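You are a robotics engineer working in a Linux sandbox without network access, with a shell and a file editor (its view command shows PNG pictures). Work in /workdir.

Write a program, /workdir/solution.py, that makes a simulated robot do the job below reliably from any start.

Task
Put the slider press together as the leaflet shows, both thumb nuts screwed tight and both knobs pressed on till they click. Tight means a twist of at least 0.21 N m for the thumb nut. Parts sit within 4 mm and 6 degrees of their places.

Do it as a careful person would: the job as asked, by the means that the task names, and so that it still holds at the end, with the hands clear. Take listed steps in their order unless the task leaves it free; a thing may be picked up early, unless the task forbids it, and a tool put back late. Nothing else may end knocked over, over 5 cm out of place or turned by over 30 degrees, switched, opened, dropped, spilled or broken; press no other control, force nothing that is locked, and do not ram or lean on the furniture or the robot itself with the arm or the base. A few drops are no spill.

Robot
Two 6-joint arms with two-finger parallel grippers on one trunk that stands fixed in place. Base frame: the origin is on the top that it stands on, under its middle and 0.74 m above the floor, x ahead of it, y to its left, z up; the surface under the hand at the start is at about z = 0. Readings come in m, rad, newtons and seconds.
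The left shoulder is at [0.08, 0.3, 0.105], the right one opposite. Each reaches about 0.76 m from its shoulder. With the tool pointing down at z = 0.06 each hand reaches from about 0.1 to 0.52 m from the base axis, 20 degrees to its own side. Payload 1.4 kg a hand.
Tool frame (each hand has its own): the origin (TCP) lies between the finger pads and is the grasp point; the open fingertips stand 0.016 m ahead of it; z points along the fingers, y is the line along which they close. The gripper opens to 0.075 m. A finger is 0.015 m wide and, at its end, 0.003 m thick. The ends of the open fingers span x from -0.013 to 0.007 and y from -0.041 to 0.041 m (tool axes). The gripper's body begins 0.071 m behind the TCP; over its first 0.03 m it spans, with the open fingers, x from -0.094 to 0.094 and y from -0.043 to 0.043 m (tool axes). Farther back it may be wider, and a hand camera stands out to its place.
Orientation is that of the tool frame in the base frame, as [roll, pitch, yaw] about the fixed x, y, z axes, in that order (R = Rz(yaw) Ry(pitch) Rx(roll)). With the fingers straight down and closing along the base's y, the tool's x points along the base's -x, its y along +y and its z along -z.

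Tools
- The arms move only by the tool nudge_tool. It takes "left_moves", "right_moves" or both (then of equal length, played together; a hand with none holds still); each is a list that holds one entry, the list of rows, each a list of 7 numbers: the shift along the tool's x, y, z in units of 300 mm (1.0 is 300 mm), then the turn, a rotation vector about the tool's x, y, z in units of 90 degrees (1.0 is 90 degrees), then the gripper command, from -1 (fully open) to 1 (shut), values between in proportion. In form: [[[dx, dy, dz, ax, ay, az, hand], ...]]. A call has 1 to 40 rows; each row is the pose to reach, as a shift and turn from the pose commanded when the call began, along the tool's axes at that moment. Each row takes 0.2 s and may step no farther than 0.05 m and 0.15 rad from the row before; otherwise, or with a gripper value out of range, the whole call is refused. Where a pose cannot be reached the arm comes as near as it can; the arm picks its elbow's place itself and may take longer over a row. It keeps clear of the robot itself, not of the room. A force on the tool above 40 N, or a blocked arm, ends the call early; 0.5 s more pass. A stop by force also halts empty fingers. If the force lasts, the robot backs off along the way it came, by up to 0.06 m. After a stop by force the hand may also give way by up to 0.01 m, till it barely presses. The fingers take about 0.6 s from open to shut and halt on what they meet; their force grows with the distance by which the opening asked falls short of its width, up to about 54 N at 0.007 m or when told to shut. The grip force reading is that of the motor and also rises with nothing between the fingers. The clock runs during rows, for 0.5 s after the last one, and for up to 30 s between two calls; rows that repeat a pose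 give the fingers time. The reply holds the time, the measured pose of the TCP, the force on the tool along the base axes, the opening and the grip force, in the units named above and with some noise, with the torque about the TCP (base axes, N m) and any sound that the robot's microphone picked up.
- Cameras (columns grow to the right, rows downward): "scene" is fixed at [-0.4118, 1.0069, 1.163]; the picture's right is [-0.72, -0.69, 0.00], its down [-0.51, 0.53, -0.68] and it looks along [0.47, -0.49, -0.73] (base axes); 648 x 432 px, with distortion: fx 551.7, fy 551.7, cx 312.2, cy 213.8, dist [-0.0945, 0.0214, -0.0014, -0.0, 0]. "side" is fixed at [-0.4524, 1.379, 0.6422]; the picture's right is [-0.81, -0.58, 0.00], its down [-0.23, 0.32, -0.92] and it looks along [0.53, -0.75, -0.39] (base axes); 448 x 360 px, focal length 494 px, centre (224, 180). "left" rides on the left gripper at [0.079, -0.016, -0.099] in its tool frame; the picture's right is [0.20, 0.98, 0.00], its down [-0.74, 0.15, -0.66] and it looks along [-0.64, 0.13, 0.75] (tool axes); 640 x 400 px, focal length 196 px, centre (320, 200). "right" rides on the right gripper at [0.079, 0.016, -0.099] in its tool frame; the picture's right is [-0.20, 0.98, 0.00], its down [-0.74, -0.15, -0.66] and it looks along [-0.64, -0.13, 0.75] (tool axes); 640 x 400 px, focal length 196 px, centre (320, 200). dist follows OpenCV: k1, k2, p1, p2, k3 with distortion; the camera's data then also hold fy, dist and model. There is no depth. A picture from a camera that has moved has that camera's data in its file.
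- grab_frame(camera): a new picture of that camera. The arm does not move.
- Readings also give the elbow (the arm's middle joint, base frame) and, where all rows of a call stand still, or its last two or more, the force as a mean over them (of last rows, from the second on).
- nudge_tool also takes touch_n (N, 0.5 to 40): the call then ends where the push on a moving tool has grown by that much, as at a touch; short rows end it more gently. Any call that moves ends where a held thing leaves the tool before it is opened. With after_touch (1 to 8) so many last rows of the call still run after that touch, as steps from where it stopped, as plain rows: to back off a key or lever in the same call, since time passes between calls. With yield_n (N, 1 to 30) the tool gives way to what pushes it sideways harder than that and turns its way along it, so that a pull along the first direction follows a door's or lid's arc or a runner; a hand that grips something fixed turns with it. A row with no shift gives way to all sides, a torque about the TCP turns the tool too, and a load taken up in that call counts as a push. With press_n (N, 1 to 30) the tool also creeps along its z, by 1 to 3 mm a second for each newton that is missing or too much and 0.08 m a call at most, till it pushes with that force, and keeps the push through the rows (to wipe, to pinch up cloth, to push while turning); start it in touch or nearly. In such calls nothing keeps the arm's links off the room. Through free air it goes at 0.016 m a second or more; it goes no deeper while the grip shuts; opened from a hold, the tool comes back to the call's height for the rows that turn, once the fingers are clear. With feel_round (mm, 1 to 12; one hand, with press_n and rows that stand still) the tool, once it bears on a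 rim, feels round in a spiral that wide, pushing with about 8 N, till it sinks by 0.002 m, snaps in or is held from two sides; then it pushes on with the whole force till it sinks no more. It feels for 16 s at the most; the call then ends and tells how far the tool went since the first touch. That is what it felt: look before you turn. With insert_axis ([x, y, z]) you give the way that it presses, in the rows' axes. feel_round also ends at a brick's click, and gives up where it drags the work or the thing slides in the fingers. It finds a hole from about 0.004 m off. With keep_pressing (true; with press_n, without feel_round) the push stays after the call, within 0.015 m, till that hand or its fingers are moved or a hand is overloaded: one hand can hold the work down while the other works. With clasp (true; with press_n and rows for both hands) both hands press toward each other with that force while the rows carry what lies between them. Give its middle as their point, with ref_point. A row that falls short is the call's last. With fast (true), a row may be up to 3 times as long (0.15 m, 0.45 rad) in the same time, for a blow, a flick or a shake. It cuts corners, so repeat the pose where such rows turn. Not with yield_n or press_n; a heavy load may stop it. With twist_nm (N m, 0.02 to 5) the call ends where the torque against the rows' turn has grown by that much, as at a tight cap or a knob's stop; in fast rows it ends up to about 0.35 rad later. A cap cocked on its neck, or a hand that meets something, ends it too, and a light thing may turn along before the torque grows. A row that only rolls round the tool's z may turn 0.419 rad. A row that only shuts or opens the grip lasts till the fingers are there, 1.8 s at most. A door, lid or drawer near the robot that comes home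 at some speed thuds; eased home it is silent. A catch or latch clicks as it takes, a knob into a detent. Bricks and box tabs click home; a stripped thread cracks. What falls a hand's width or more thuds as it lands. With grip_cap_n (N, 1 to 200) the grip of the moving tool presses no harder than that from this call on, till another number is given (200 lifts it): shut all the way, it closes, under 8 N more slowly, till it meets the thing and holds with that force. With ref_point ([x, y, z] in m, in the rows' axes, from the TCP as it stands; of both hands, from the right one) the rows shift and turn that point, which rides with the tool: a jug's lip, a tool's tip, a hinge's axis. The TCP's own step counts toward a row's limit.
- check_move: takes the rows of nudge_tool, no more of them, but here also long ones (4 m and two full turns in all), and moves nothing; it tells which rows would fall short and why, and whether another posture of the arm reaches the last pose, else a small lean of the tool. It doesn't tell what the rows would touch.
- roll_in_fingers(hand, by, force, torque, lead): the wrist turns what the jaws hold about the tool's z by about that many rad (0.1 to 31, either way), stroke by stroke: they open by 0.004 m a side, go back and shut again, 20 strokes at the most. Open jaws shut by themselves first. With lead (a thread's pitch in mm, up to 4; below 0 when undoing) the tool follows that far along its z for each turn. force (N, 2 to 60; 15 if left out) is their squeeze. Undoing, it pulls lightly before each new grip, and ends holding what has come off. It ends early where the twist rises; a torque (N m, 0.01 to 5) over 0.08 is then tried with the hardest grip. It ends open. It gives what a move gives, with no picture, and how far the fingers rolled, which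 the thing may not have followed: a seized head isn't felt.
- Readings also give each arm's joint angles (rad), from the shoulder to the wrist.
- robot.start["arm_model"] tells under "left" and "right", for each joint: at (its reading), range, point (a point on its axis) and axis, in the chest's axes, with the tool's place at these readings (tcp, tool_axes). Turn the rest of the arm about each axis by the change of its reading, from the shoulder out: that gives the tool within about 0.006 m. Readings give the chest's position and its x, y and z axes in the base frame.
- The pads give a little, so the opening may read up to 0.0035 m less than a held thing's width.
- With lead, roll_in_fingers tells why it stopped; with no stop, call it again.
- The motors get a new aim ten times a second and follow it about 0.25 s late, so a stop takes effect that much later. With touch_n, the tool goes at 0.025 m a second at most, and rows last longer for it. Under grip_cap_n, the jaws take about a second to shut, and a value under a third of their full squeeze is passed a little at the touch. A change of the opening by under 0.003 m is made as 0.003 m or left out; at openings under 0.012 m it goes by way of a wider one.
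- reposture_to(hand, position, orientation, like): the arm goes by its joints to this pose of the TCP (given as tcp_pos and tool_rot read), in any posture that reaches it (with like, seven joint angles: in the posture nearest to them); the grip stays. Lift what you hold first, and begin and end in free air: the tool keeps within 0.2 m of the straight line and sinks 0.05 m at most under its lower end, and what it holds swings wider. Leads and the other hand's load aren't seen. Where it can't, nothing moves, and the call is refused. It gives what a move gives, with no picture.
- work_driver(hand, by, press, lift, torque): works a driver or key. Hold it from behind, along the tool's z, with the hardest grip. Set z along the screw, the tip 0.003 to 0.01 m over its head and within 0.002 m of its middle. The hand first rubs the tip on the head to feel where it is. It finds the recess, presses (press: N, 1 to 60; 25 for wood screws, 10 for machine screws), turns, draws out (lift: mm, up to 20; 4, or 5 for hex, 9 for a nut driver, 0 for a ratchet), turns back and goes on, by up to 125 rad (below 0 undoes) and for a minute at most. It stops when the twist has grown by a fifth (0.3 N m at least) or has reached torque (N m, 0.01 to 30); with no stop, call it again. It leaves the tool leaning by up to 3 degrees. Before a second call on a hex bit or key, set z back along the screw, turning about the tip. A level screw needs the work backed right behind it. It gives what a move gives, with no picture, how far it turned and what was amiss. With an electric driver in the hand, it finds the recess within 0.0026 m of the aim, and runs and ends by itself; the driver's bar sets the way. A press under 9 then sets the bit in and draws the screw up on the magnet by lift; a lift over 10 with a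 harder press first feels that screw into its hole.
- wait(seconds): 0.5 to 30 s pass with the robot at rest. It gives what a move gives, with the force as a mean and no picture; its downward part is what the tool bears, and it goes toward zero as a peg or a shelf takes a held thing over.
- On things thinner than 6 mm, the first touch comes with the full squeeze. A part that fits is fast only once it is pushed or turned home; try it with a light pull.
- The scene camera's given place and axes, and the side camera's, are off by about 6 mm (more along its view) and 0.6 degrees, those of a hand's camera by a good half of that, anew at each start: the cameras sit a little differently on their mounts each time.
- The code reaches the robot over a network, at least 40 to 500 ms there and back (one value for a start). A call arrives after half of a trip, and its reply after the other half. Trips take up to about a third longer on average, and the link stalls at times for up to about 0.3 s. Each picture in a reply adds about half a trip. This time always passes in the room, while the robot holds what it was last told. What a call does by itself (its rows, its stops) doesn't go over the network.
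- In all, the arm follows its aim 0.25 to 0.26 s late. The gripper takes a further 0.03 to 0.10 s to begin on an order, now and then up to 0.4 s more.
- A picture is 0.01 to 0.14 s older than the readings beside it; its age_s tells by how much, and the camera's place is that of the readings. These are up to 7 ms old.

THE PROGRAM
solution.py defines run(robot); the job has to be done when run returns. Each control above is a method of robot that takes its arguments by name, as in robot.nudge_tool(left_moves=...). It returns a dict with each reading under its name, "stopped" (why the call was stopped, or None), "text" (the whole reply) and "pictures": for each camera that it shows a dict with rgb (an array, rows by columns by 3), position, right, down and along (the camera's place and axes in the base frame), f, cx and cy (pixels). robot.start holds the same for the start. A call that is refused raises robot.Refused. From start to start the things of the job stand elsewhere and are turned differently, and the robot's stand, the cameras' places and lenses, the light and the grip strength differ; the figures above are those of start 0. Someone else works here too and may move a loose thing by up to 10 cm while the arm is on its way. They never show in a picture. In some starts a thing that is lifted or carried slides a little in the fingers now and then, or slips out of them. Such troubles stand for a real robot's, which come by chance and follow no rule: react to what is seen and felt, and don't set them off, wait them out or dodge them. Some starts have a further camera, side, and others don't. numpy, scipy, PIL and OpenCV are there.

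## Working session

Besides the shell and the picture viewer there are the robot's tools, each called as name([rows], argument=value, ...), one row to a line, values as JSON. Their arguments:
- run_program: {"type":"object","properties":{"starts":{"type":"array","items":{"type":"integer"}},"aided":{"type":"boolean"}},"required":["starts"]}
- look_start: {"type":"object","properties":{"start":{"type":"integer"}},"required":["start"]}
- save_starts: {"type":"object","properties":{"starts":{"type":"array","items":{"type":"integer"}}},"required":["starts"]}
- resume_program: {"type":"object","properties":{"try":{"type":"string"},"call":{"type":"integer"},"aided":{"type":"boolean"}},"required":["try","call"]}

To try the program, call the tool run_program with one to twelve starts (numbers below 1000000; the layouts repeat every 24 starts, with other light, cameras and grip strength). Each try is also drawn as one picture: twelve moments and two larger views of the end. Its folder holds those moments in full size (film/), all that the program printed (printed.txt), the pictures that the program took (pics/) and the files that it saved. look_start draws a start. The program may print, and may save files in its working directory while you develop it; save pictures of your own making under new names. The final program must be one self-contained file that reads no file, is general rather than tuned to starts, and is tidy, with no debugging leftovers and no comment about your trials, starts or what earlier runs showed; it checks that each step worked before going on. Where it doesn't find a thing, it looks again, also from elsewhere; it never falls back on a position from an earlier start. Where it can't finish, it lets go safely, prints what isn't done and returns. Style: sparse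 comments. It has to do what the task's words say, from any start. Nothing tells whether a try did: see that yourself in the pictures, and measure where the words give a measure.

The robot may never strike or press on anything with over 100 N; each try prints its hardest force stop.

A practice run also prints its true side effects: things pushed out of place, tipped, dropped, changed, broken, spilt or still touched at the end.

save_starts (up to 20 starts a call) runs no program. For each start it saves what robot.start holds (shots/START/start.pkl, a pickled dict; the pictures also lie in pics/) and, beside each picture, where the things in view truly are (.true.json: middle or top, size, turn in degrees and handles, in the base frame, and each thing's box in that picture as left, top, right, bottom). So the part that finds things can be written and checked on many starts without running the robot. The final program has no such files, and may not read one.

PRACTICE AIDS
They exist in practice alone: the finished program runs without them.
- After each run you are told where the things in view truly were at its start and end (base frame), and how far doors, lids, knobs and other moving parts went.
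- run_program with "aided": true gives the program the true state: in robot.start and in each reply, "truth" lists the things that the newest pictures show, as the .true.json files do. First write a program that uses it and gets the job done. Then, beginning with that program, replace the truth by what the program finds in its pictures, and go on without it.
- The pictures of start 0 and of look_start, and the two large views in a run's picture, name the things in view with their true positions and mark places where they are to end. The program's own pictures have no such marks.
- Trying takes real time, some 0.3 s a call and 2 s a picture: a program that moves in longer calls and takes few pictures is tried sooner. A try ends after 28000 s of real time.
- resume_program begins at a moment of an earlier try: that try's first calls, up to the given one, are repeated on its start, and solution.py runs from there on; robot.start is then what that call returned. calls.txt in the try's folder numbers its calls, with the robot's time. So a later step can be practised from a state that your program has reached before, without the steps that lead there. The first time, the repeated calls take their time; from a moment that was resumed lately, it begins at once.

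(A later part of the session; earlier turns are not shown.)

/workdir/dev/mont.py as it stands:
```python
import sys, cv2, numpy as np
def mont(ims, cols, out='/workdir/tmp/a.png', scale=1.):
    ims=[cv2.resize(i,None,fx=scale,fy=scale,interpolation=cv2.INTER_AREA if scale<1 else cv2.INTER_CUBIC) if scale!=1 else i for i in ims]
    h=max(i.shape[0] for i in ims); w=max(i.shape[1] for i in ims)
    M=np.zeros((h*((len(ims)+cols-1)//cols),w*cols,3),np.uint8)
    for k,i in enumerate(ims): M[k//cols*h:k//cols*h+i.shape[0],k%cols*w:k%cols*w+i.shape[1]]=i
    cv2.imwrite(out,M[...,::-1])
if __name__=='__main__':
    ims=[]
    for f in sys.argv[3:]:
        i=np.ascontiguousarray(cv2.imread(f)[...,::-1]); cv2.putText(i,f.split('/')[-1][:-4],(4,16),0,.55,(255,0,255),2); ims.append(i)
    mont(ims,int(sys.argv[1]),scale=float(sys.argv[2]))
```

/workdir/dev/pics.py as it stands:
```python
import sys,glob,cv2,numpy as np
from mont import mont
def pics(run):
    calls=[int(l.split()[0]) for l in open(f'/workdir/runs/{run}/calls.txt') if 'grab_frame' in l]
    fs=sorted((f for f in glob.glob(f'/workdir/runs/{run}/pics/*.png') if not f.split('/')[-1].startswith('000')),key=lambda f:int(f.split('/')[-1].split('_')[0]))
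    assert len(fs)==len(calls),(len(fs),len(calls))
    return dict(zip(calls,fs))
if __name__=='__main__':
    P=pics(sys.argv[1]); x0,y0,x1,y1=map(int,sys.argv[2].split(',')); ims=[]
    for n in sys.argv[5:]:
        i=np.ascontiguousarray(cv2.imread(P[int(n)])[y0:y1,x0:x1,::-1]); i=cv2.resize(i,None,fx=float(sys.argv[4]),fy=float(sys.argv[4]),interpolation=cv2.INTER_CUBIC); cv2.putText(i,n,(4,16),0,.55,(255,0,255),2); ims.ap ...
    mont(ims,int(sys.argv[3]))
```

View /workdir/tmp/a.png

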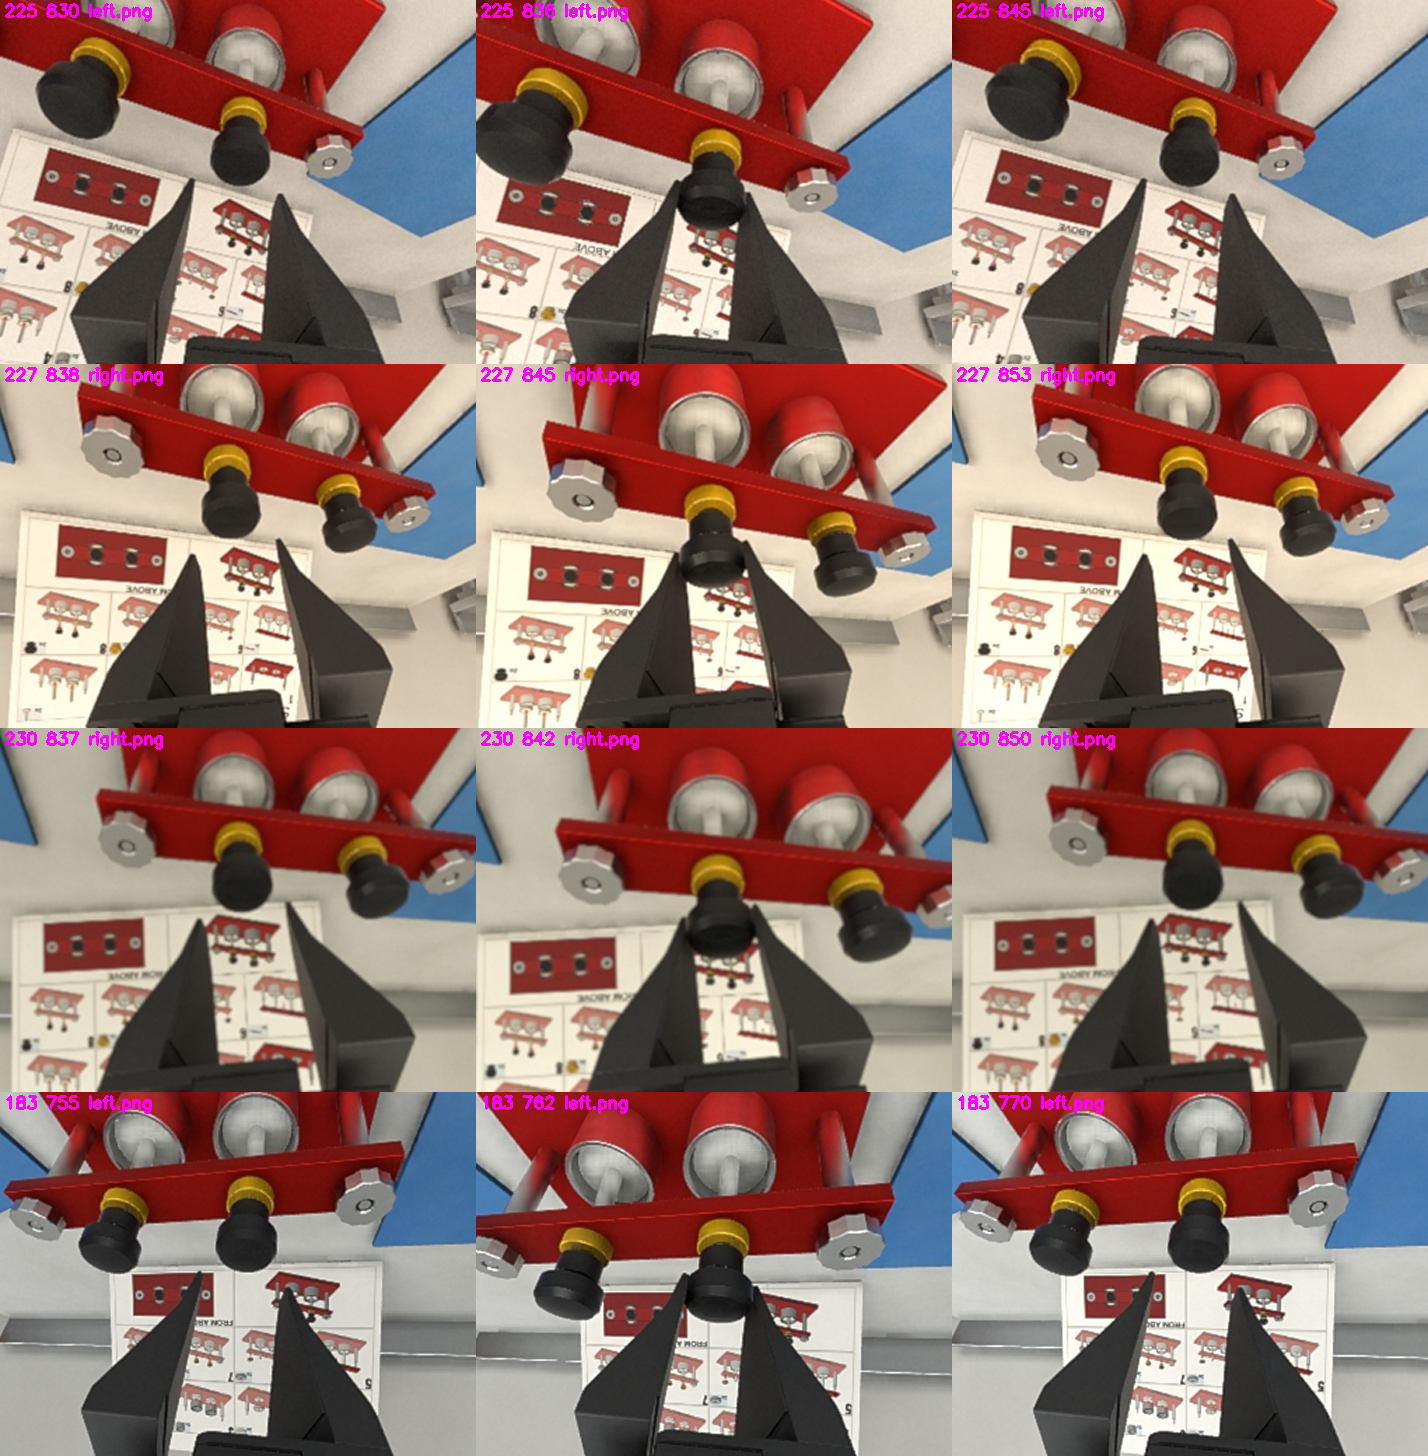

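```bash
cd /workdir/dev; cat > e.py <<'E'
import cv2,numpy as np
from pics import pics
from mont import mont
ims=[]
for run in ['037_start225','037_start227','037_start230']:
    P=pics(run); ks=sorted(P)
    T={int(l.split()[0]):float(l.split()[1]) for l in open(f'/workdir/runs/{run}/calls.txt') if l.split()[0].isdigit()}
    sel=[k for k in ks if 200<T[k]<460]
    sel=[sel[int(j)] for j in np.linspace(0,len(sel)-1,8)]
    for k in sel:
        i=np.ascontiguousarray(cv2.imread(P[k])[:,:,::-1]); 
        i=i[20:290,140:500].copy()
        cv2.putText(i,f'{run[-3:]} {k} {T[k]:.0f}s',(4,16),0,.55,(255,0,255),2); ims.append(i)
mont(ims,4)
E
python3 e.py; cat ../src/n_job.py
```

```text
# ---------------------------------------------------------------- the job

LEAD, TIGHT_TWIST, LEAST_TWIST = .00125, .38, .29
DOWN_WITHIN = .003
# Tries at a part that hangs up: away from the camera, where it is measured worst, and across.
NUDGES = np.array([[0, 0], [0, 0], [-1.3, 0], [1.3, 0], [0, 1.2], [0, -1.2], [-2.8, 0], [2.8, 0]]) / 1000


class Job(Observer):
    def __init__(self, robot):
        super().__init__(robot)
        self.seats = [Seat(shape, 1 if KIT.index(shape) == k else -1) for k, shape in enumerate(KIT)]

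    def work(self):
        for arm in self.arms:
            arm.lift(.04, .03)
        for _ in range(2):
            self.survey()
            if not self.world.missing():
                break
        # Of each pair, the seat farther from the shoulders comes first.
        self.seats.sort(key=lambda seat: (KIT.index(seat.shape), abs((self.world.base @ seat.local)[1, 3])))
        self.assemble()

    def assemble(self):
        trouble = None
        for _ in range(120):
            seat = next((seat for seat in self.seats if not seat.done), None)
            if seat is None:
                return
            if seat.failures > 8:
                break
            try:
                if trouble:
                    self.recover(trouble, seat)
                trouble = None
                self.advance(seat)
            except Trouble as new:
                trouble = new
                seat.failures += 1
                print(f'{seat.name}: {trouble}')
        raise Trouble(f'the {seat.name} could not be fitted')

    def advance(self, seat):
        """Does the next thing that the seat needs."""
        world = self.world
        for part in world.loose(seat.shape):
            if seat.part is None and seat.holds(inv(world.base) @ part.T):
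                seat.take(part, inv(world.base) @ part.T, world.base)
        if seat.part is not None:
            if seat.shape is NUT:
                self.tighten(seat)
            elif seat.shape in (BUSH, KNOB):
                self.press_home(seat)
            elif seat.shape is BRIDGE:
                self.check_plungers(seat)
            seat.done, world.heard = True, ''
        elif not world.loose(seat.shape):
            raise Astray(f'no {seat.shape.name} has been found')
        else:
            move = best_move(world, seat)
            self.pick(move)
            if move.release is None:
                self.insert(move.arm, seat)
            else:
                self.put_down(move.arm, [(move.rest, [move.release])])

    def recover(self, trouble, seat):
        """Frees the hands and finds out again where things are."""
        world = self.world
        for arm in self.arms:
            try:
                self.empty(arm)
            except Lost as lost:
                trouble = lost
        if isinstance(trouble, Lost) and trouble.part in world.parts:
            part, local = trouble.part, None
            part.fitted, seat.part = False, None
            if part.shape is seat.shape and norm(apply(inv(world.base), part.centre)[:2] - seat.xy) < .02:
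                local = self.locate_from_sides(part, seat)
            if local is None:
                self.inspect(part)
            else:
                part.T = world.base @ local
        if isinstance(trouble, Astray) or world.missing() or seat.failures % 4 == 0:
            self.survey()

    def empty(self, arm):
        """Takes a hand out of where it is and lays by what it holds."""
        if arm.held is None:
            if arm.opening == 0:
                arm.release(NARROW_GAP)
            arm.lift(SAFE_HEIGHT - arm.T[2, 3])
        elif arm.held.fitted:
            arm.release(NARROW_GAP)
            arm.lift(HOVER)
        else:
            self.lift_clear(arm)
            self.put_down(arm, [])

    # ------------------------------------------------------------ taking and putting

    def close_on(self, move):
        """Looks at the part from afar and from close by, then grips it."""
        arm, part = move.arm, move.part
        self.park(arm)
        seen = False
        for close in (False, True):
            T = part.T @ move.grasp
            j = arm.reach(shifted(T, HOVER * UP)) if close else arm.outlook(T, move.opening)
            if j is not None:
                arm.travel(j, move.opening)
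                seen = self.still_there(part, [arm.look()], known=seen)
                if not seen:
                    raise Lost(part, 'is not where it was')
        T = part.T @ move.grasp
        arm.settle(arm.reach(shifted(T, HOVER * UP)), .002)
        arm.glide(arm.reach(shifted(T, .002 * UP)))
        arm.settle(arm.reach(T), .0008, .6)
        arm.set_grip(0)
        if not -.005 < arm.width - move.width < .004:
            arm.set_grip(move.opening)
            raise Lost(part, 'was missed by the fingers')
        offset = motion(inv(move.grasp), inv(arm.T) @ part.T)
        arm.held, arm.held_width = part, arm.width
        arm.in_hand = arm.gripped = moved(inv(move.grasp), offset * [1, 0, 1, 0, 1, 0])

    def lift_clear(self, arm):
        """Lifts the held part off whatever it stands on or in."""
        part = arm.held
        around = [thing.bounds[1][2] for thing in self.world.assembly
                  if thing.distance(apply(part.T, part.shape.hull)).min() < .008]
        arm.lift(max([HOVER] + [top + .006 - part.bounds[0][2] for top in around]))

    def pick(self, move):
        self.close_on(move)
        for _ in range(3):
            self.lift_clear(move.arm)
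            expected = move.part.bounds[0][2]
            self.measure_held(move.arm.look())
            if move.part.bounds[0][2] > expected - .008:
                break

    def best_spin(self, arm, T, **how):
        """The turn about its axis with which the held part is best taken to T; None if there is none."""
        spins = GRASPS[arm.held.shape].spins
        cost = tool_costs(arm, T @ spins @ inv(arm.in_hand), arm.width, margin=-.0005, **how)
        return spins[cost.argmin()] if cost.min() < np.inf else None

    def put_down(self, arm, choices):
        """Lays the held part by as planned or, failing that, in the first way that works."""
        world, part = self.world, arm.held
        places, cramped = free_places(world, part)
        places = places[np.argsort(cramped + 3 * norm(places - part.centre, axis=1))[:60:6]]
        as_held = [(T, [shifted(T, z * UP)]) for z in (0, .006, .015) for T in world.lay(part.shape, part.T[:3, :3], places)]
        for rest, releases in itertools.chain(choices, stages(world, part), as_held):
            spin = self.best_spin(arm, releases[0])
            if spin is not None:
                break
        else:
            raise Trouble(f'there is no room to lay the {part.shape.name} down')

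        def goal(z):
            return arm.reach(shifted(releases[0] @ spin, z * UP) @ inv(arm.in_hand))

        arm.travel(goal(HOVER))
        self.measure_held(arm.look(), needed=False)
        arm.glide(goal(.005))
        arm.lower(goal, .005, -.0015)
        arm.release(GAP)
        part.T = rest
        arm.lift(max(HOVER, part.bounds[1][2] + .025 - arm.T[2, 3]))
        if part.shape is not BRIDGE and min(rest[2, 2], releases[0][2, 2]) < .999:
            self.inspect(part)

    # ------------------------------------------------------------ fitting

    def insert(self, arm, seat):
        """Lays the held part on its seat, checking at each place where it could hang up."""
        world, part = self.world, arm.held
        spin = self.best_spin(arm, world.base @ seat.local, **seat.access(world.base))
        if spin is None:
            raise Trouble(f'the {part.shape.name} sits badly in the fingers')
        press, xy = world.base, seat.xy

        def tool_at(z):
            return press @ seat.at(xy, z) @ spin @ inv(arm.in_hand)

        def goal(z):
            return arm.reach(tool_at(z))

        j = arm.outlook(tool_at(seat.hover), arm.width) if seat.hover < POST_TOP else None
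        if j is not None:
            arm.travel(j)
            self.sight(arm)
        column = arm.joints(np.array([tool_at(seat.hover + rise) for rise in (0, .007, .014, .021)]))
        column = column[np.cumprod(arm.spare(column) > .04) > 0]
        free = np.cumprod(arm.clearance(column, arm.width, load=arm.load()) > .003) > 0 if len(column) else []
        arm.travel(column[free][-1] if any(free) else goal(seat.hover))
        press, local = self.sight(arm)
        ray = apply(inv(press), apply(arm.T, arm.camera_in_tool()[:3, 3])) - local[:3, 3]
        nudges = NUDGES @ about(2, np.arctan2(-ray[1], -ray[0]))[:2, :2].T
        for gate, meets in seat.gates:
            for nudge in nudges:
                xy = self.middle_of(meets, seat) + nudge
                for _ in range(3):
                    arm.glide(goal(gate + .004), .003)
                    arm.settle(goal(gate + .004), .0007, .7)
                    press, local = self.sight(arm)
                    ends = part.shape.hull[[0, -1]] * [1, 1, 0]
                    if norm((apply(local, ends) - apply(seat.at(xy, gate + .004) @ spin, ends))[:, :2], axis=1).max() < .001:
                        break
                depth = max(gate - .008, seat.laid - .003)
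                arm.lower(goal, gate + .004, depth)
                press, local = self.sight(arm)
                if gate - .0022 < local[2, 3] < gate:
                    arm.ease_down()
                    press, local = self.sight(arm)
                if local[2, 3] < gate - .0022:
                    break
            else:
                raise Trouble(f'the {part.shape.name} hangs up')
        xy = seat.xy if seat.shape is BUSH else xy
        for nudge in nudges[:6]:
            if local[2, 3] < seat.laid + seat.slack:
                break
            xy = xy + nudge
            arm.lower(goal, local[2, 3] + .003 * nudge.any(), seat.laid - .003)
            press, local = self.sight(arm)
            xy = xy - nudge
        else:
            raise Trouble(f'the {part.shape.name} does not go down')
        arm.glide(goal(local[2, 3]))
        self.leave(arm, part, seat)

    def middle_of(self, shape, seat):
        """Where on the press the earlier part of that shape on the seat's side stands."""
        for other in self.seats:
            if other.shape is shape and other.side == seat.side:
                return apply(inv(self.world.base), other.part.T[:3, 3])[:2]
        return seat.xy

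    def leave(self, arm, part, seat, top=np.inf):
        """Lets go of a part on the press and checks that it sits on its seat; looks twice if it seems higher than top."""
        arm.release(NARROW_GAP)
        arm.lift(max(HOVER, part.bounds[1][2] + .025 - arm.T[2, 3]))
        local = self.locate(part, seat, [arm.look()])
        if not seat.holds(local) or local[2, 3] > top:
            local = self.locate_from_sides(part, seat)
        if not seat.holds(local):
            raise Lost(part, 'does not sit on its seat')
        seat.take(part, local, self.world.base)

    def check_plungers(self, bridge):
        """Makes sure that both plungers stand in the bridge; if one does not, the bridge has to come off again."""
        views = self.views_of(apply(self.world.base, POST_TOP * UP), 2)
        for seat in self.seats:
            if seat.shape is PLUNGER and not (seat.holds(self.locate(seat.part, seat, views))
                                              or seat.holds(self.locate_from_sides(seat.part, seat))):
                for undone in (seat, bridge):
                    undone.part.fitted, undone.part, undone.done = False, None, False
                raise Astray(f'the {seat.name} does not stand in the bridge')

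    def holds_on_seat(self, seat):
        """The costs of all grasps on the seated part that also suit it when it is home: by arm, hold and spin."""
        part, world = seat.part, self.world
        home = shifted(part.T, (seat.home - part.T[2, 3]) * UP)
        lifts = pose(p=np.outer([0, .008, part.T[2, 3] - seat.home + HOVER], UP))
        return np.array([grasp_costs(arm, part, home, lifts=lifts, gap=NARROW_GAP, steepest=.75) for arm in world.arms])

    def tighten(self, seat):
        """Screws the nut down stroke by stroke until the twist says that it is tight."""
        part, costs, grasps = seat.part, self.holds_on_seat(seat), GRASPS[NUT]
        free = np.isfinite(costs)
        runs = np.cumprod([np.roll(free, k, 2) for k in range(14)], 0).sum(0)
        choice = np.where(runs > 2, runs - 12 * np.abs(grasps.pitch)[:, None] - 5 * grasps.cost[:, None], -np.inf)
        if choice.max() == -np.inf:
            raise Trouble('no hand can turn the nut')
        side, hold, spin = np.unravel_index(choice.argmax(), choice.shape)
        arm, span = self.arms[side], deg(10) * (runs[side, hold, spin] - 1)
        self.close_on(Move(0, part, arm, hold, spin, NARROW_GAP))
        press, local = self.sight(arm)
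        arm.held, z, opening = None, local[2, 3] - .001, arm.width + NARROW_GAP
        facing, turns = np.arctan2(local[1, 0], local[0, 0]), np.linspace(0, span, 2 + int(span / .12))

        def goal(turn):
            height = max(z - LEAD * turn / (2 * np.pi), seat.home - .001)
            return arm.reach(press @ pose(about(2, facing - turn), [*seat.xy, height]) @ inv(arm.in_hand))

        def twist():
            return arm.reply[arm.name + '_torque'][2]

        idle = []
        for _ in range(int(12 * 2 * np.pi / span)):
            arm.glide(goal(0))
            arm.set_grip(0)
            if arm.width < .02:
                raise Lost(part, 'is no longer on its stud')
            if arm.play([goal(turn) for turn in turns], twist_nm=.3) is None:
                idle.append(twist())
                turn = span
            else:
                turn = -motion(arm.tool_pose(goal(0)), arm.T)[5]
                # The fingers may creep round on the nut before the full twist is reached.
                for needed in np.maximum(TIGHT_TWIST - .01 * np.arange(30), LEAST_TWIST):
                    if turn > span + .1 or twist() - np.median(idle or [.1]) > needed:
                        break
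                    turn += .035
                    arm.play([goal(turn)] * 3)
                if twist() - np.median(idle or [.1]) > needed:
                    break
            arm.set_grip(opening)
            arm.play([goal(t) for t in turns[turns < turn][::-1]])
            z -= LEAD * turn / (2 * np.pi)
        else:
            raise Lost(part, 'does not take on its stud')
        self.leave(arm, part, seat, seat.home + DOWN_WITHIN)
        if seat.seen > seat.home + DOWN_WITHIN:
            raise Trouble('the nut is stiff before it is down')

    def press_home(self, seat):
        """Pushes the bush down to its flange, or the knob until it clicks."""
        part, costs = seat.part, self.holds_on_seat(seat)

        def clicked():
            return part.shape is KNOB and 'snap' in self.world.heard

        if clicked():
            return
        if costs.min() == np.inf:
            raise Trouble(f'no hand can push the {part.shape.name}')
        side, hold, spin = np.unravel_index(costs.argmin(), costs.shape)
        arm = self.arms[side]
        self.close_on(Move(0, part, arm, hold, spin, NARROW_GAP))
        press, local = self.sight(arm)
        xy, facing = seat.xy if part.shape is BUSH else local[:2, 3], np.arctan2(local[1, 0], local[0, 0])

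        def goal(z):
            return arm.reach(press @ pose(about(2, facing), [*xy, z]) @ inv(arm.in_hand))

        def height():
            return apply(inv(press), part.T[:3, 3])[2]

        arm.lower(goal, height(), height() - .003)
        for force in (8, 14, 20, 25, 25) + (30, 34, 34) * (part.shape is KNOB or seat.failures > 0):
            if clicked() or arm.bear_down(goal(height()), force):
                break
        arm.glide(goal(seat.home), .005)
        self.leave(arm, part, seat, seat.home + DOWN_WITHIN if part.shape is BUSH else np.inf)
        if not (clicked() or part.shape is BUSH and seat.seen < seat.home + DOWN_WITHIN):
            raise Trouble(f'the {part.shape.name} has not gone home')

    def finish(self):
        """Leaves both hands empty and clear of the press."""
        for arm in self.arms:
            try:
                if arm.held is not None:
                    self.empty(arm)
            except Trouble as trouble:
                print(trouble)
        self.park()


def run(robot):
    job = Job(robot)
    for step in (job.work, job.finish):
        try:
            step()
        except Exception as trouble:
            print(f'Stopped: {trouble}.')
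    undone = [seat.name for seat in job.seats if not seat.done]
    print('Not done: ' + ', '.join(undone) + '.' if undone else 'The press is together.')
```

View /workdir/tmp/a.png

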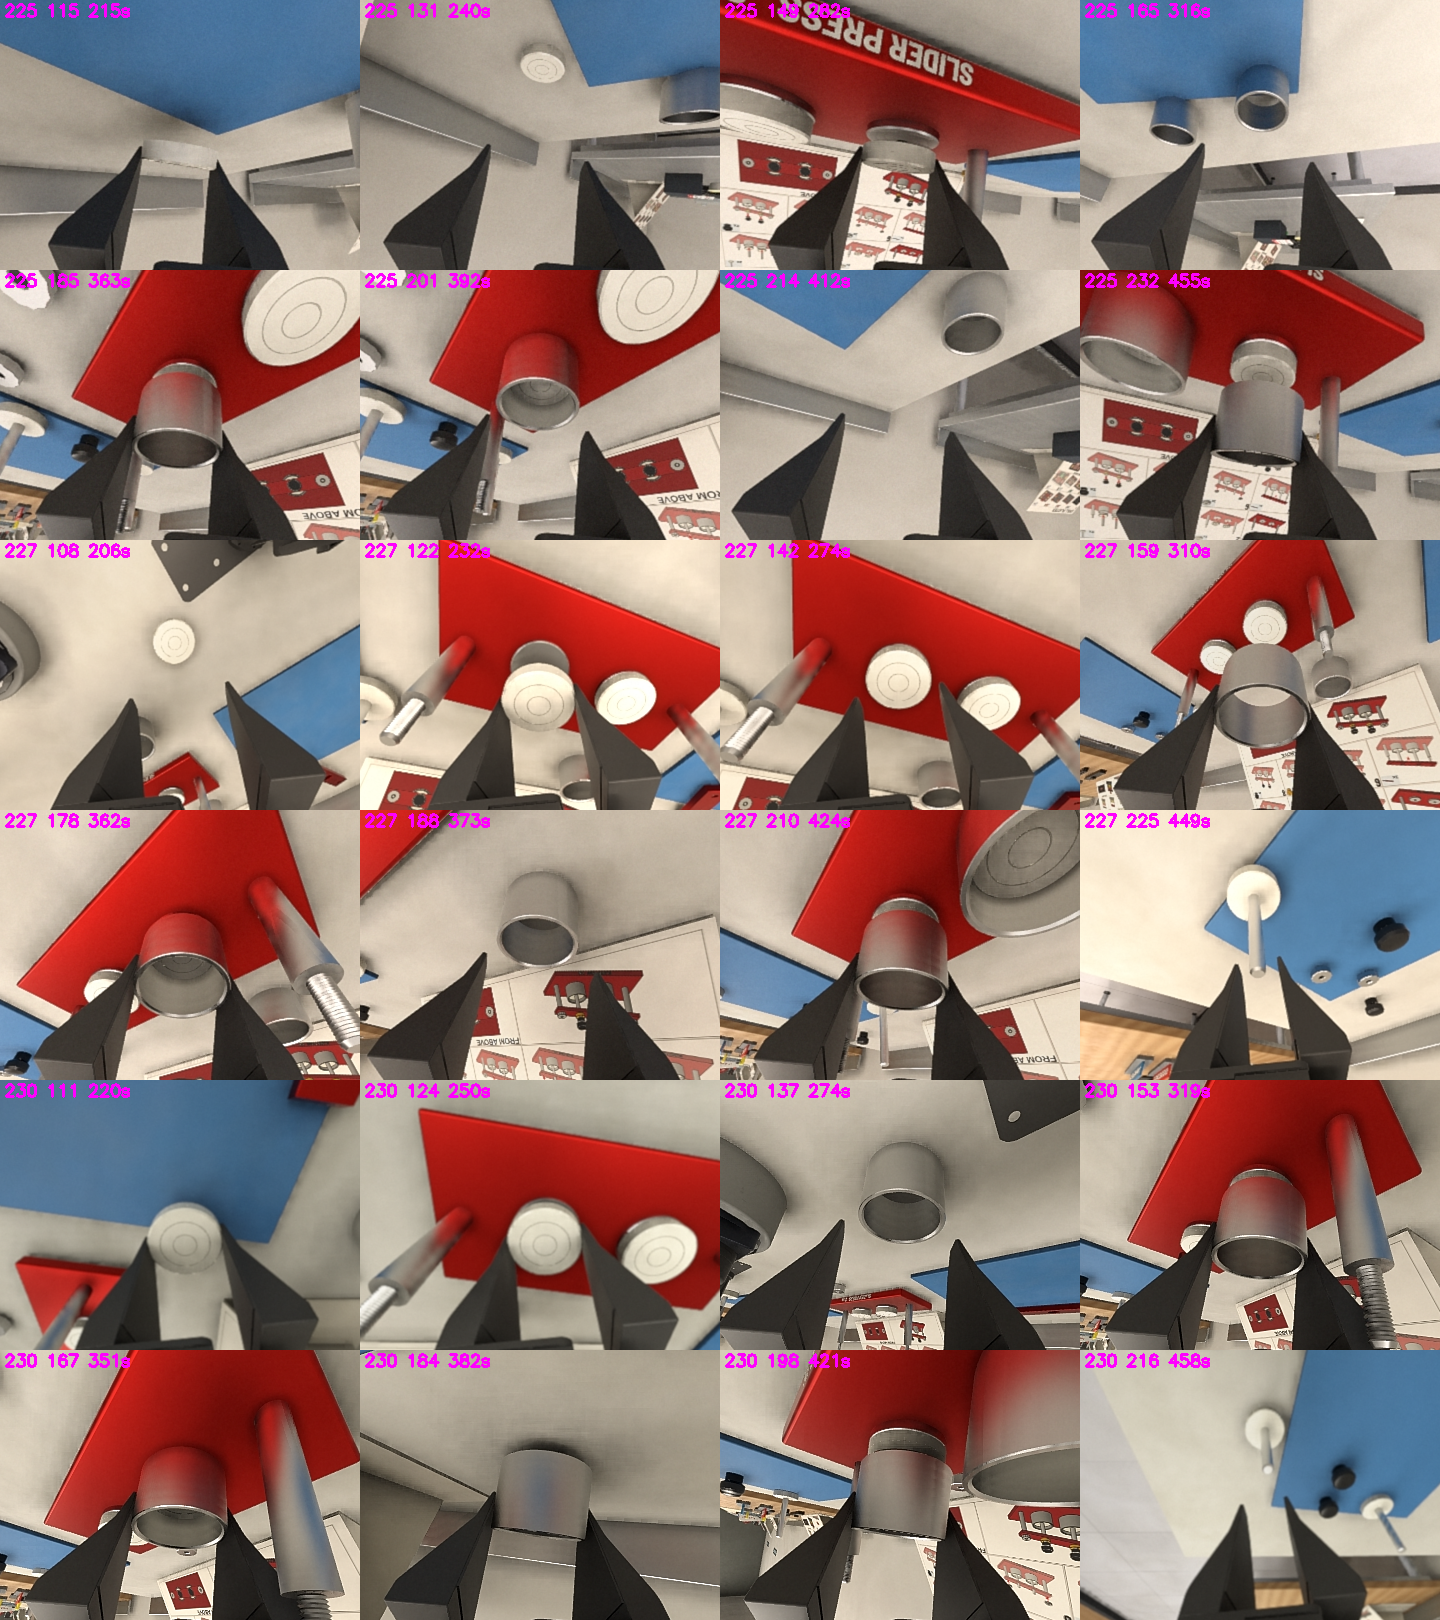

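View /workdir/runs/037_start229/film.png

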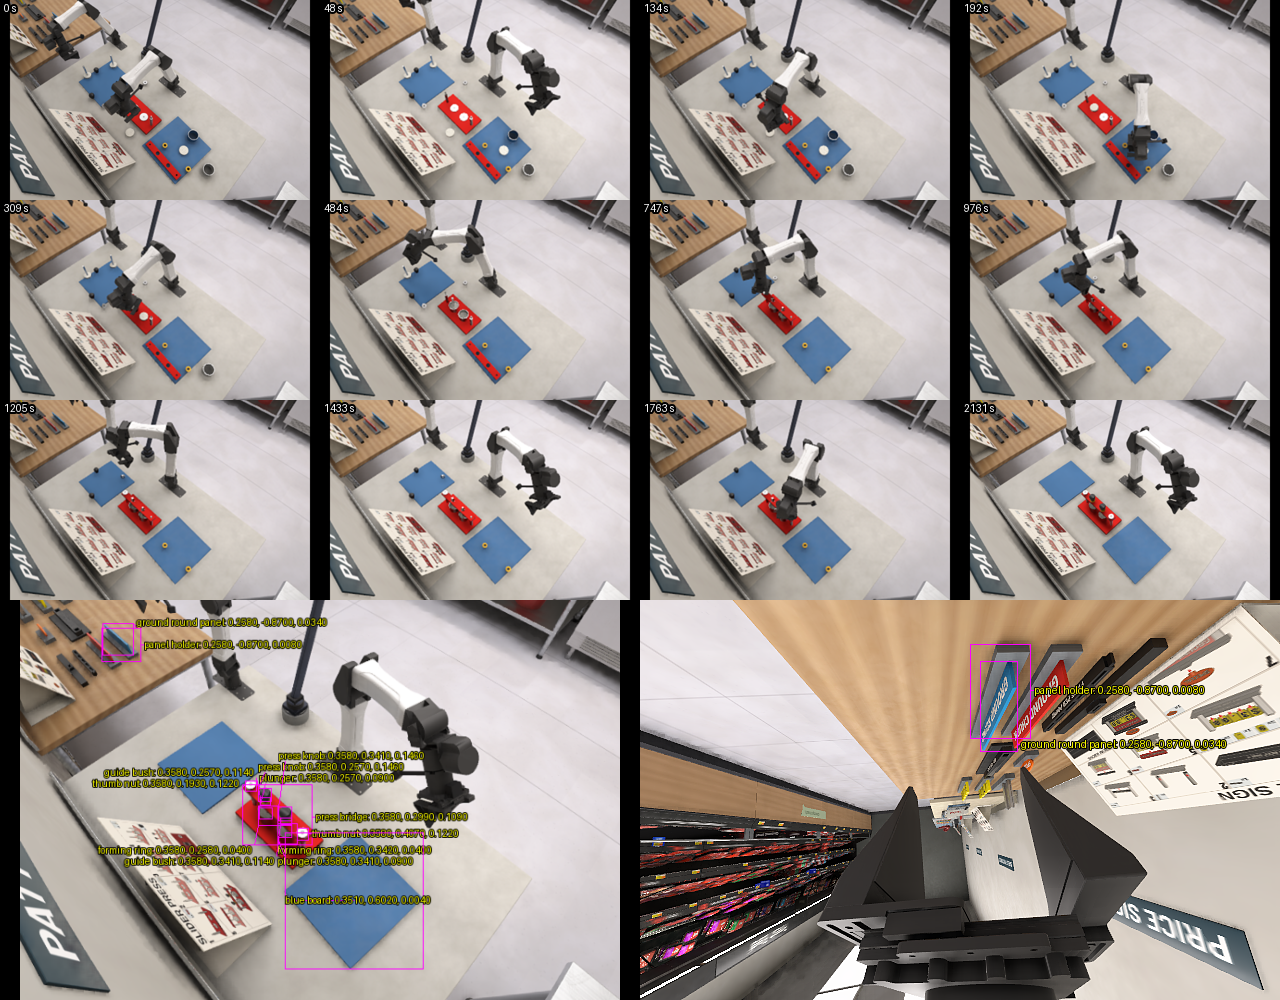

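```bash
cd /workdir; cat src/m_look.py; cat runs/037_start229/printed.txt
```

```text
# ---------------------------------------------------------------- looking

# Survey poses about each arm's foot: bearing, distance, height, pitch and roll.
SURVEY = ([(a, .31, .185, .15, 85) for a in (95, 60, 25, -10, -45)] + [(-74, .28, .185, .15, 0)]
          + [(a, .38, .21, .3, 0) for a in (-55, -15, 25)] + [(a, .31, .185, .15, -85) for a in (-55, -20, 15, 50)]
          + [(a, .38, .21, .3, 0) for a in (60, 95)])
SEEN = .35
ASIDE = np.vstack([[0, 0, 0], circle_outline(0, .004, UP, 6)[0]])
# How a held part may have slid: aside, down and turning; first the likelier ways.
SLIDES = (list(itertools.product([0], [-.005, 0, .005, .01], [-.2, 0, .2])),
          list(itertools.product([-.005, 0, .005], np.arange(-.005, .04, .005), [-.4, -.2, 0, .2, .4])))


class Observer:
    """Keeps the world up to date with the hand cameras."""

    def __init__(self, robot):
        self.world = World()
        self.arms = [Arm(robot, name, self.world) for name in ('left', 'right')]
        self.rng, self.surveys = np.random.default_rng(1), 0

    def park(self, keep=None):
        for arm in self.arms:
            if arm is not keep and np.abs(arm.j - arm.parked).max() > .1:
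                arm.lift(SAFE_HEIGHT - arm.T[2, 3])
                arm.travel(arm.parked)

    def sweep(self):
        """Views of the whole bench; each later sweep takes them from somewhat other places."""
        views, again = [], min(self.surveys, 1)
        for arm in self.arms:
            self.park(arm)
            arm.lift(SAFE_HEIGHT - arm.T[2, 3])
            for bearing, r, z, pitch, roll in SURVEY:
                a = deg(bearing + again * self.rng.uniform(-15, 15)) * arm.side
                R = tool(a, pitch + .15 * again, deg(roll) * arm.side)
                j = arm.joints(arm.foot @ pose(R, [r * np.cos(a), r * np.sin(a), z + .015 * again]))
                if arm.spare(j) > 0 and arm.clearance(j, OPEN)[0] > .01:
                    arm.travel(j, OPEN)
                    views.append(arm.look())
            seat_camera(arm, [view for view in views if view.arm is arm])
        self.surveys += 1
        return views

    def survey(self):
        """Calibrates the arms and finds the press, the boards, the leaflet and the loose parts."""
        world = self.world
        for _ in range(3):
            views = self.sweep()
            marks = find_landmarks(views)
            if marks and marks[0].colour == 'red':
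                break
        else:
            raise Trouble('the press base is nowhere to be seen')
        calibrate(self.arms, marks, views, (30, 20, 12, 6, 3, 3))
        world.set_base(marks[0].T)
        world.boards = [Thing(Block('board', mark.half, BOARD_TOP), mark.T) for mark in marks[1:]]
        leaflet = find_leaflet(views)
        world.leaflet = [leaflet] if leaflet else world.leaflet
        world.parts = [part for part in world.parts if part.fitted or (
            part.stands and self.still_there(Thing(part.shape, part.T), best_views(views, part.centre), part))]
        find_parts(views, world)
        for part in world.loose():
            if not part.stands and part.shape is not BRIDGE and part in world.parts:
                self.inspect(part)

    def views_of(self, spot, count):
        views = []
        for arm in self.arms:
            arm.lift(SAFE_HEIGHT - arm.T[2, 3])
        for arm, j in vantages(self.world, spot, self.rng, count):
            self.park(arm)
            arm.travel(j, OPEN)
            views.append(arm.look())
        return views

    def inspect(self, part):
        """Looks from several sides at where a part was thought to be, and takes what lies there from these views."""
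        world = self.world
        part.T = world.lay(part.shape, part.T[:3, :3], part.centre)[0]
        spot, views = part.centre, self.views_of(part.centre, 3)
        world.parts.remove(part)
        for other in world.loose():
            near = [view for view in best_views(views, other.centre) if norm(view.eye - other.centre) < .35]
            if len(near) > 1 and not self.still_there(Thing(other.shape, other.T), near, other):
                world.parts.remove(other)
        if part.shape is not BRIDGE:
            world.parts += [found for found in identify(spot, [part.shape], views, world, 2) if found.likeness > .85]
        find_parts(views, world, spot, .2)

    def still_there(self, part, views, itself=None, known=False):
        """Fits a part that lies still to the views, and tells whether they show it."""
        others = [thing for thing in self.world.things if thing not in (itself, part)]
        flat, was, best = abs(part.axis[2]) > .9999, Thing(part.shape, part.T), 0
        for shift in ASIDE:
            probe = Thing(part.shape, shifted(was.T, shift))
            place = [.0008] * 3 if known and not shift.any() else [.004, .004, .0004 if flat else .0015]
            fit([probe], views, pose(p=probe.centre), [*place, *[.005 if flat else .04] * 2, .04], (6, 3, 2), others)
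            share = agreement(probe, views, others) - .06 * shift.any()
            if share > max(best, SEEN) and norm(probe.centre - was.centre) < .012:
                best, part.T = share, probe.T
            if best > .45:
                break
        return best > SEEN

    def measure_held(self, view, needed=True):
        """Finds the held part in the fingers.

        One picture tells its distance poorly, so it is taken to lie as it was gripped unless it has plainly slid.
        """
        arm = view.arm
        others = [thing for thing in self.world.things if thing is not arm.held]
        gripped, grasp_point = arm.T @ arm.gripped, apply(arm.T, ANCHOR)

        def trial(way, aside=0, along=0, turn=0):
            anchor = arm.T @ pose(about(1, np.arctan2(*(way @ arm.T[:3, :3])[[0, 2]])), ANCHOR)
            start = anchor @ pose(p=[aside, 0, along])
            part = Thing(arm.held.shape, start @ pose(about(1, turn)) @ inv(anchor) @ gripped)
            fit([part], [view], start, [.0012, .0003, .004, .008, .06, .02], (6, 3, 2), others)
            return agreement(part, [view], others), part

        share, part = trial(np.cross(grasp_point - view.eye, arm.T[:3, 1]))
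        slid = norm(apply(part.T @ inv(gripped), grasp_point) - grasp_point) > .0025
        if slid:
            share, part = trial(-UP)
        for slides, enough in zip(SLIDES, (.55, .45)):
            if share < enough:
                best = max((trial(-UP, *slide) for slide in slides), key=lambda found: found[0])
                if best[0] > share + .12:
                    (share, part), slid = best, True
        if share > (SEEN if slid else .28):
            arm.held.T, arm.in_hand = part.T, inv(arm.T) @ part.T
            arm.gripped = arm.in_hand if slid else arm.gripped
        else:
            arm.set_grip(0)
            if needed:
                raise Trouble(f'the {part.shape.name} cannot be made out in the fingers')

    def measure_press(self, view, without=None):
        """The press's pose as this view has it."""
        best, press = .25, None
        for reaches in ((6, 3, 2), (14, 9, 6, 3, 2)):
            pieces = [Thing(thing.shape, thing.T) for thing in self.world.assembly if thing is not without]
            others = pieces + [without] * bool(without)
            frame = fit(pieces, [view], self.world.base, [.002, .002, .001, .005, .005, .01], reaches, others)
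            share = max(agreement(piece, [view], others) for piece in pieces if piece.shape in (PLATE, BRIDGE))
            if share > best:
                best, press = share, frame
            if best > .6:
                break
        if press is None:
            raise Astray('the press is not where it was')
        return press

    def sight(self, arm):
        """Measures the held part and the press in one picture; gives the press's pose and the part's on it."""
        view = arm.look()
        self.measure_held(view)
        press = self.measure_press(view, arm.held)
        return press, inv(press) @ arm.held.T

    def locate(self, part, seat, views):
        """The pose on the press of a part that is somewhere on its way down to the seat; None if the views do not show it."""
        world, trials = self.world, []
        for view in views:
            view.C = world.base @ inv(self.measure_press(view, part)) @ view.C
        others = [thing for thing in world.assembly if thing is not part]
        for z in np.arange(seat.home, seat.hover - .008, .003):
            probe = Thing(part.shape, world.base @ pose(p=[*seat.xy, z]))
            play, lean = (.0004, .012) if z < seat.laid + .002 else (.0015, .06)
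            fit([probe], views, pose(p=probe.T[:3, 3]), [play, play, .0015, lean, lean, .02], (5, 3, 2), others)
            trials.append((agreement(probe, views, others), play < .001, inv(world.base) @ probe.T))
        share, _, local = max(trials, key=lambda trial: trial[0] + .1 * trial[1])
        return local if share > .45 else None

    def locate_from_sides(self, part, seat):
        return self.locate(part, seat, self.views_of(apply(self.world.base @ seat.local, part.shape.height * UP), 2))
right ring: a ring is not where it was
left ring: a ring slipped out of the fingers
right thumb nut: a thumb nut slipped out of the fingers
left thumb nut: a thumb nut slipped out of the fingers
left thumb nut: a thumb nut slipped out of the fingers
left thumb nut: no thumb nut has been found
left thumb nut: no thumb nut has been found
The press is together.
```

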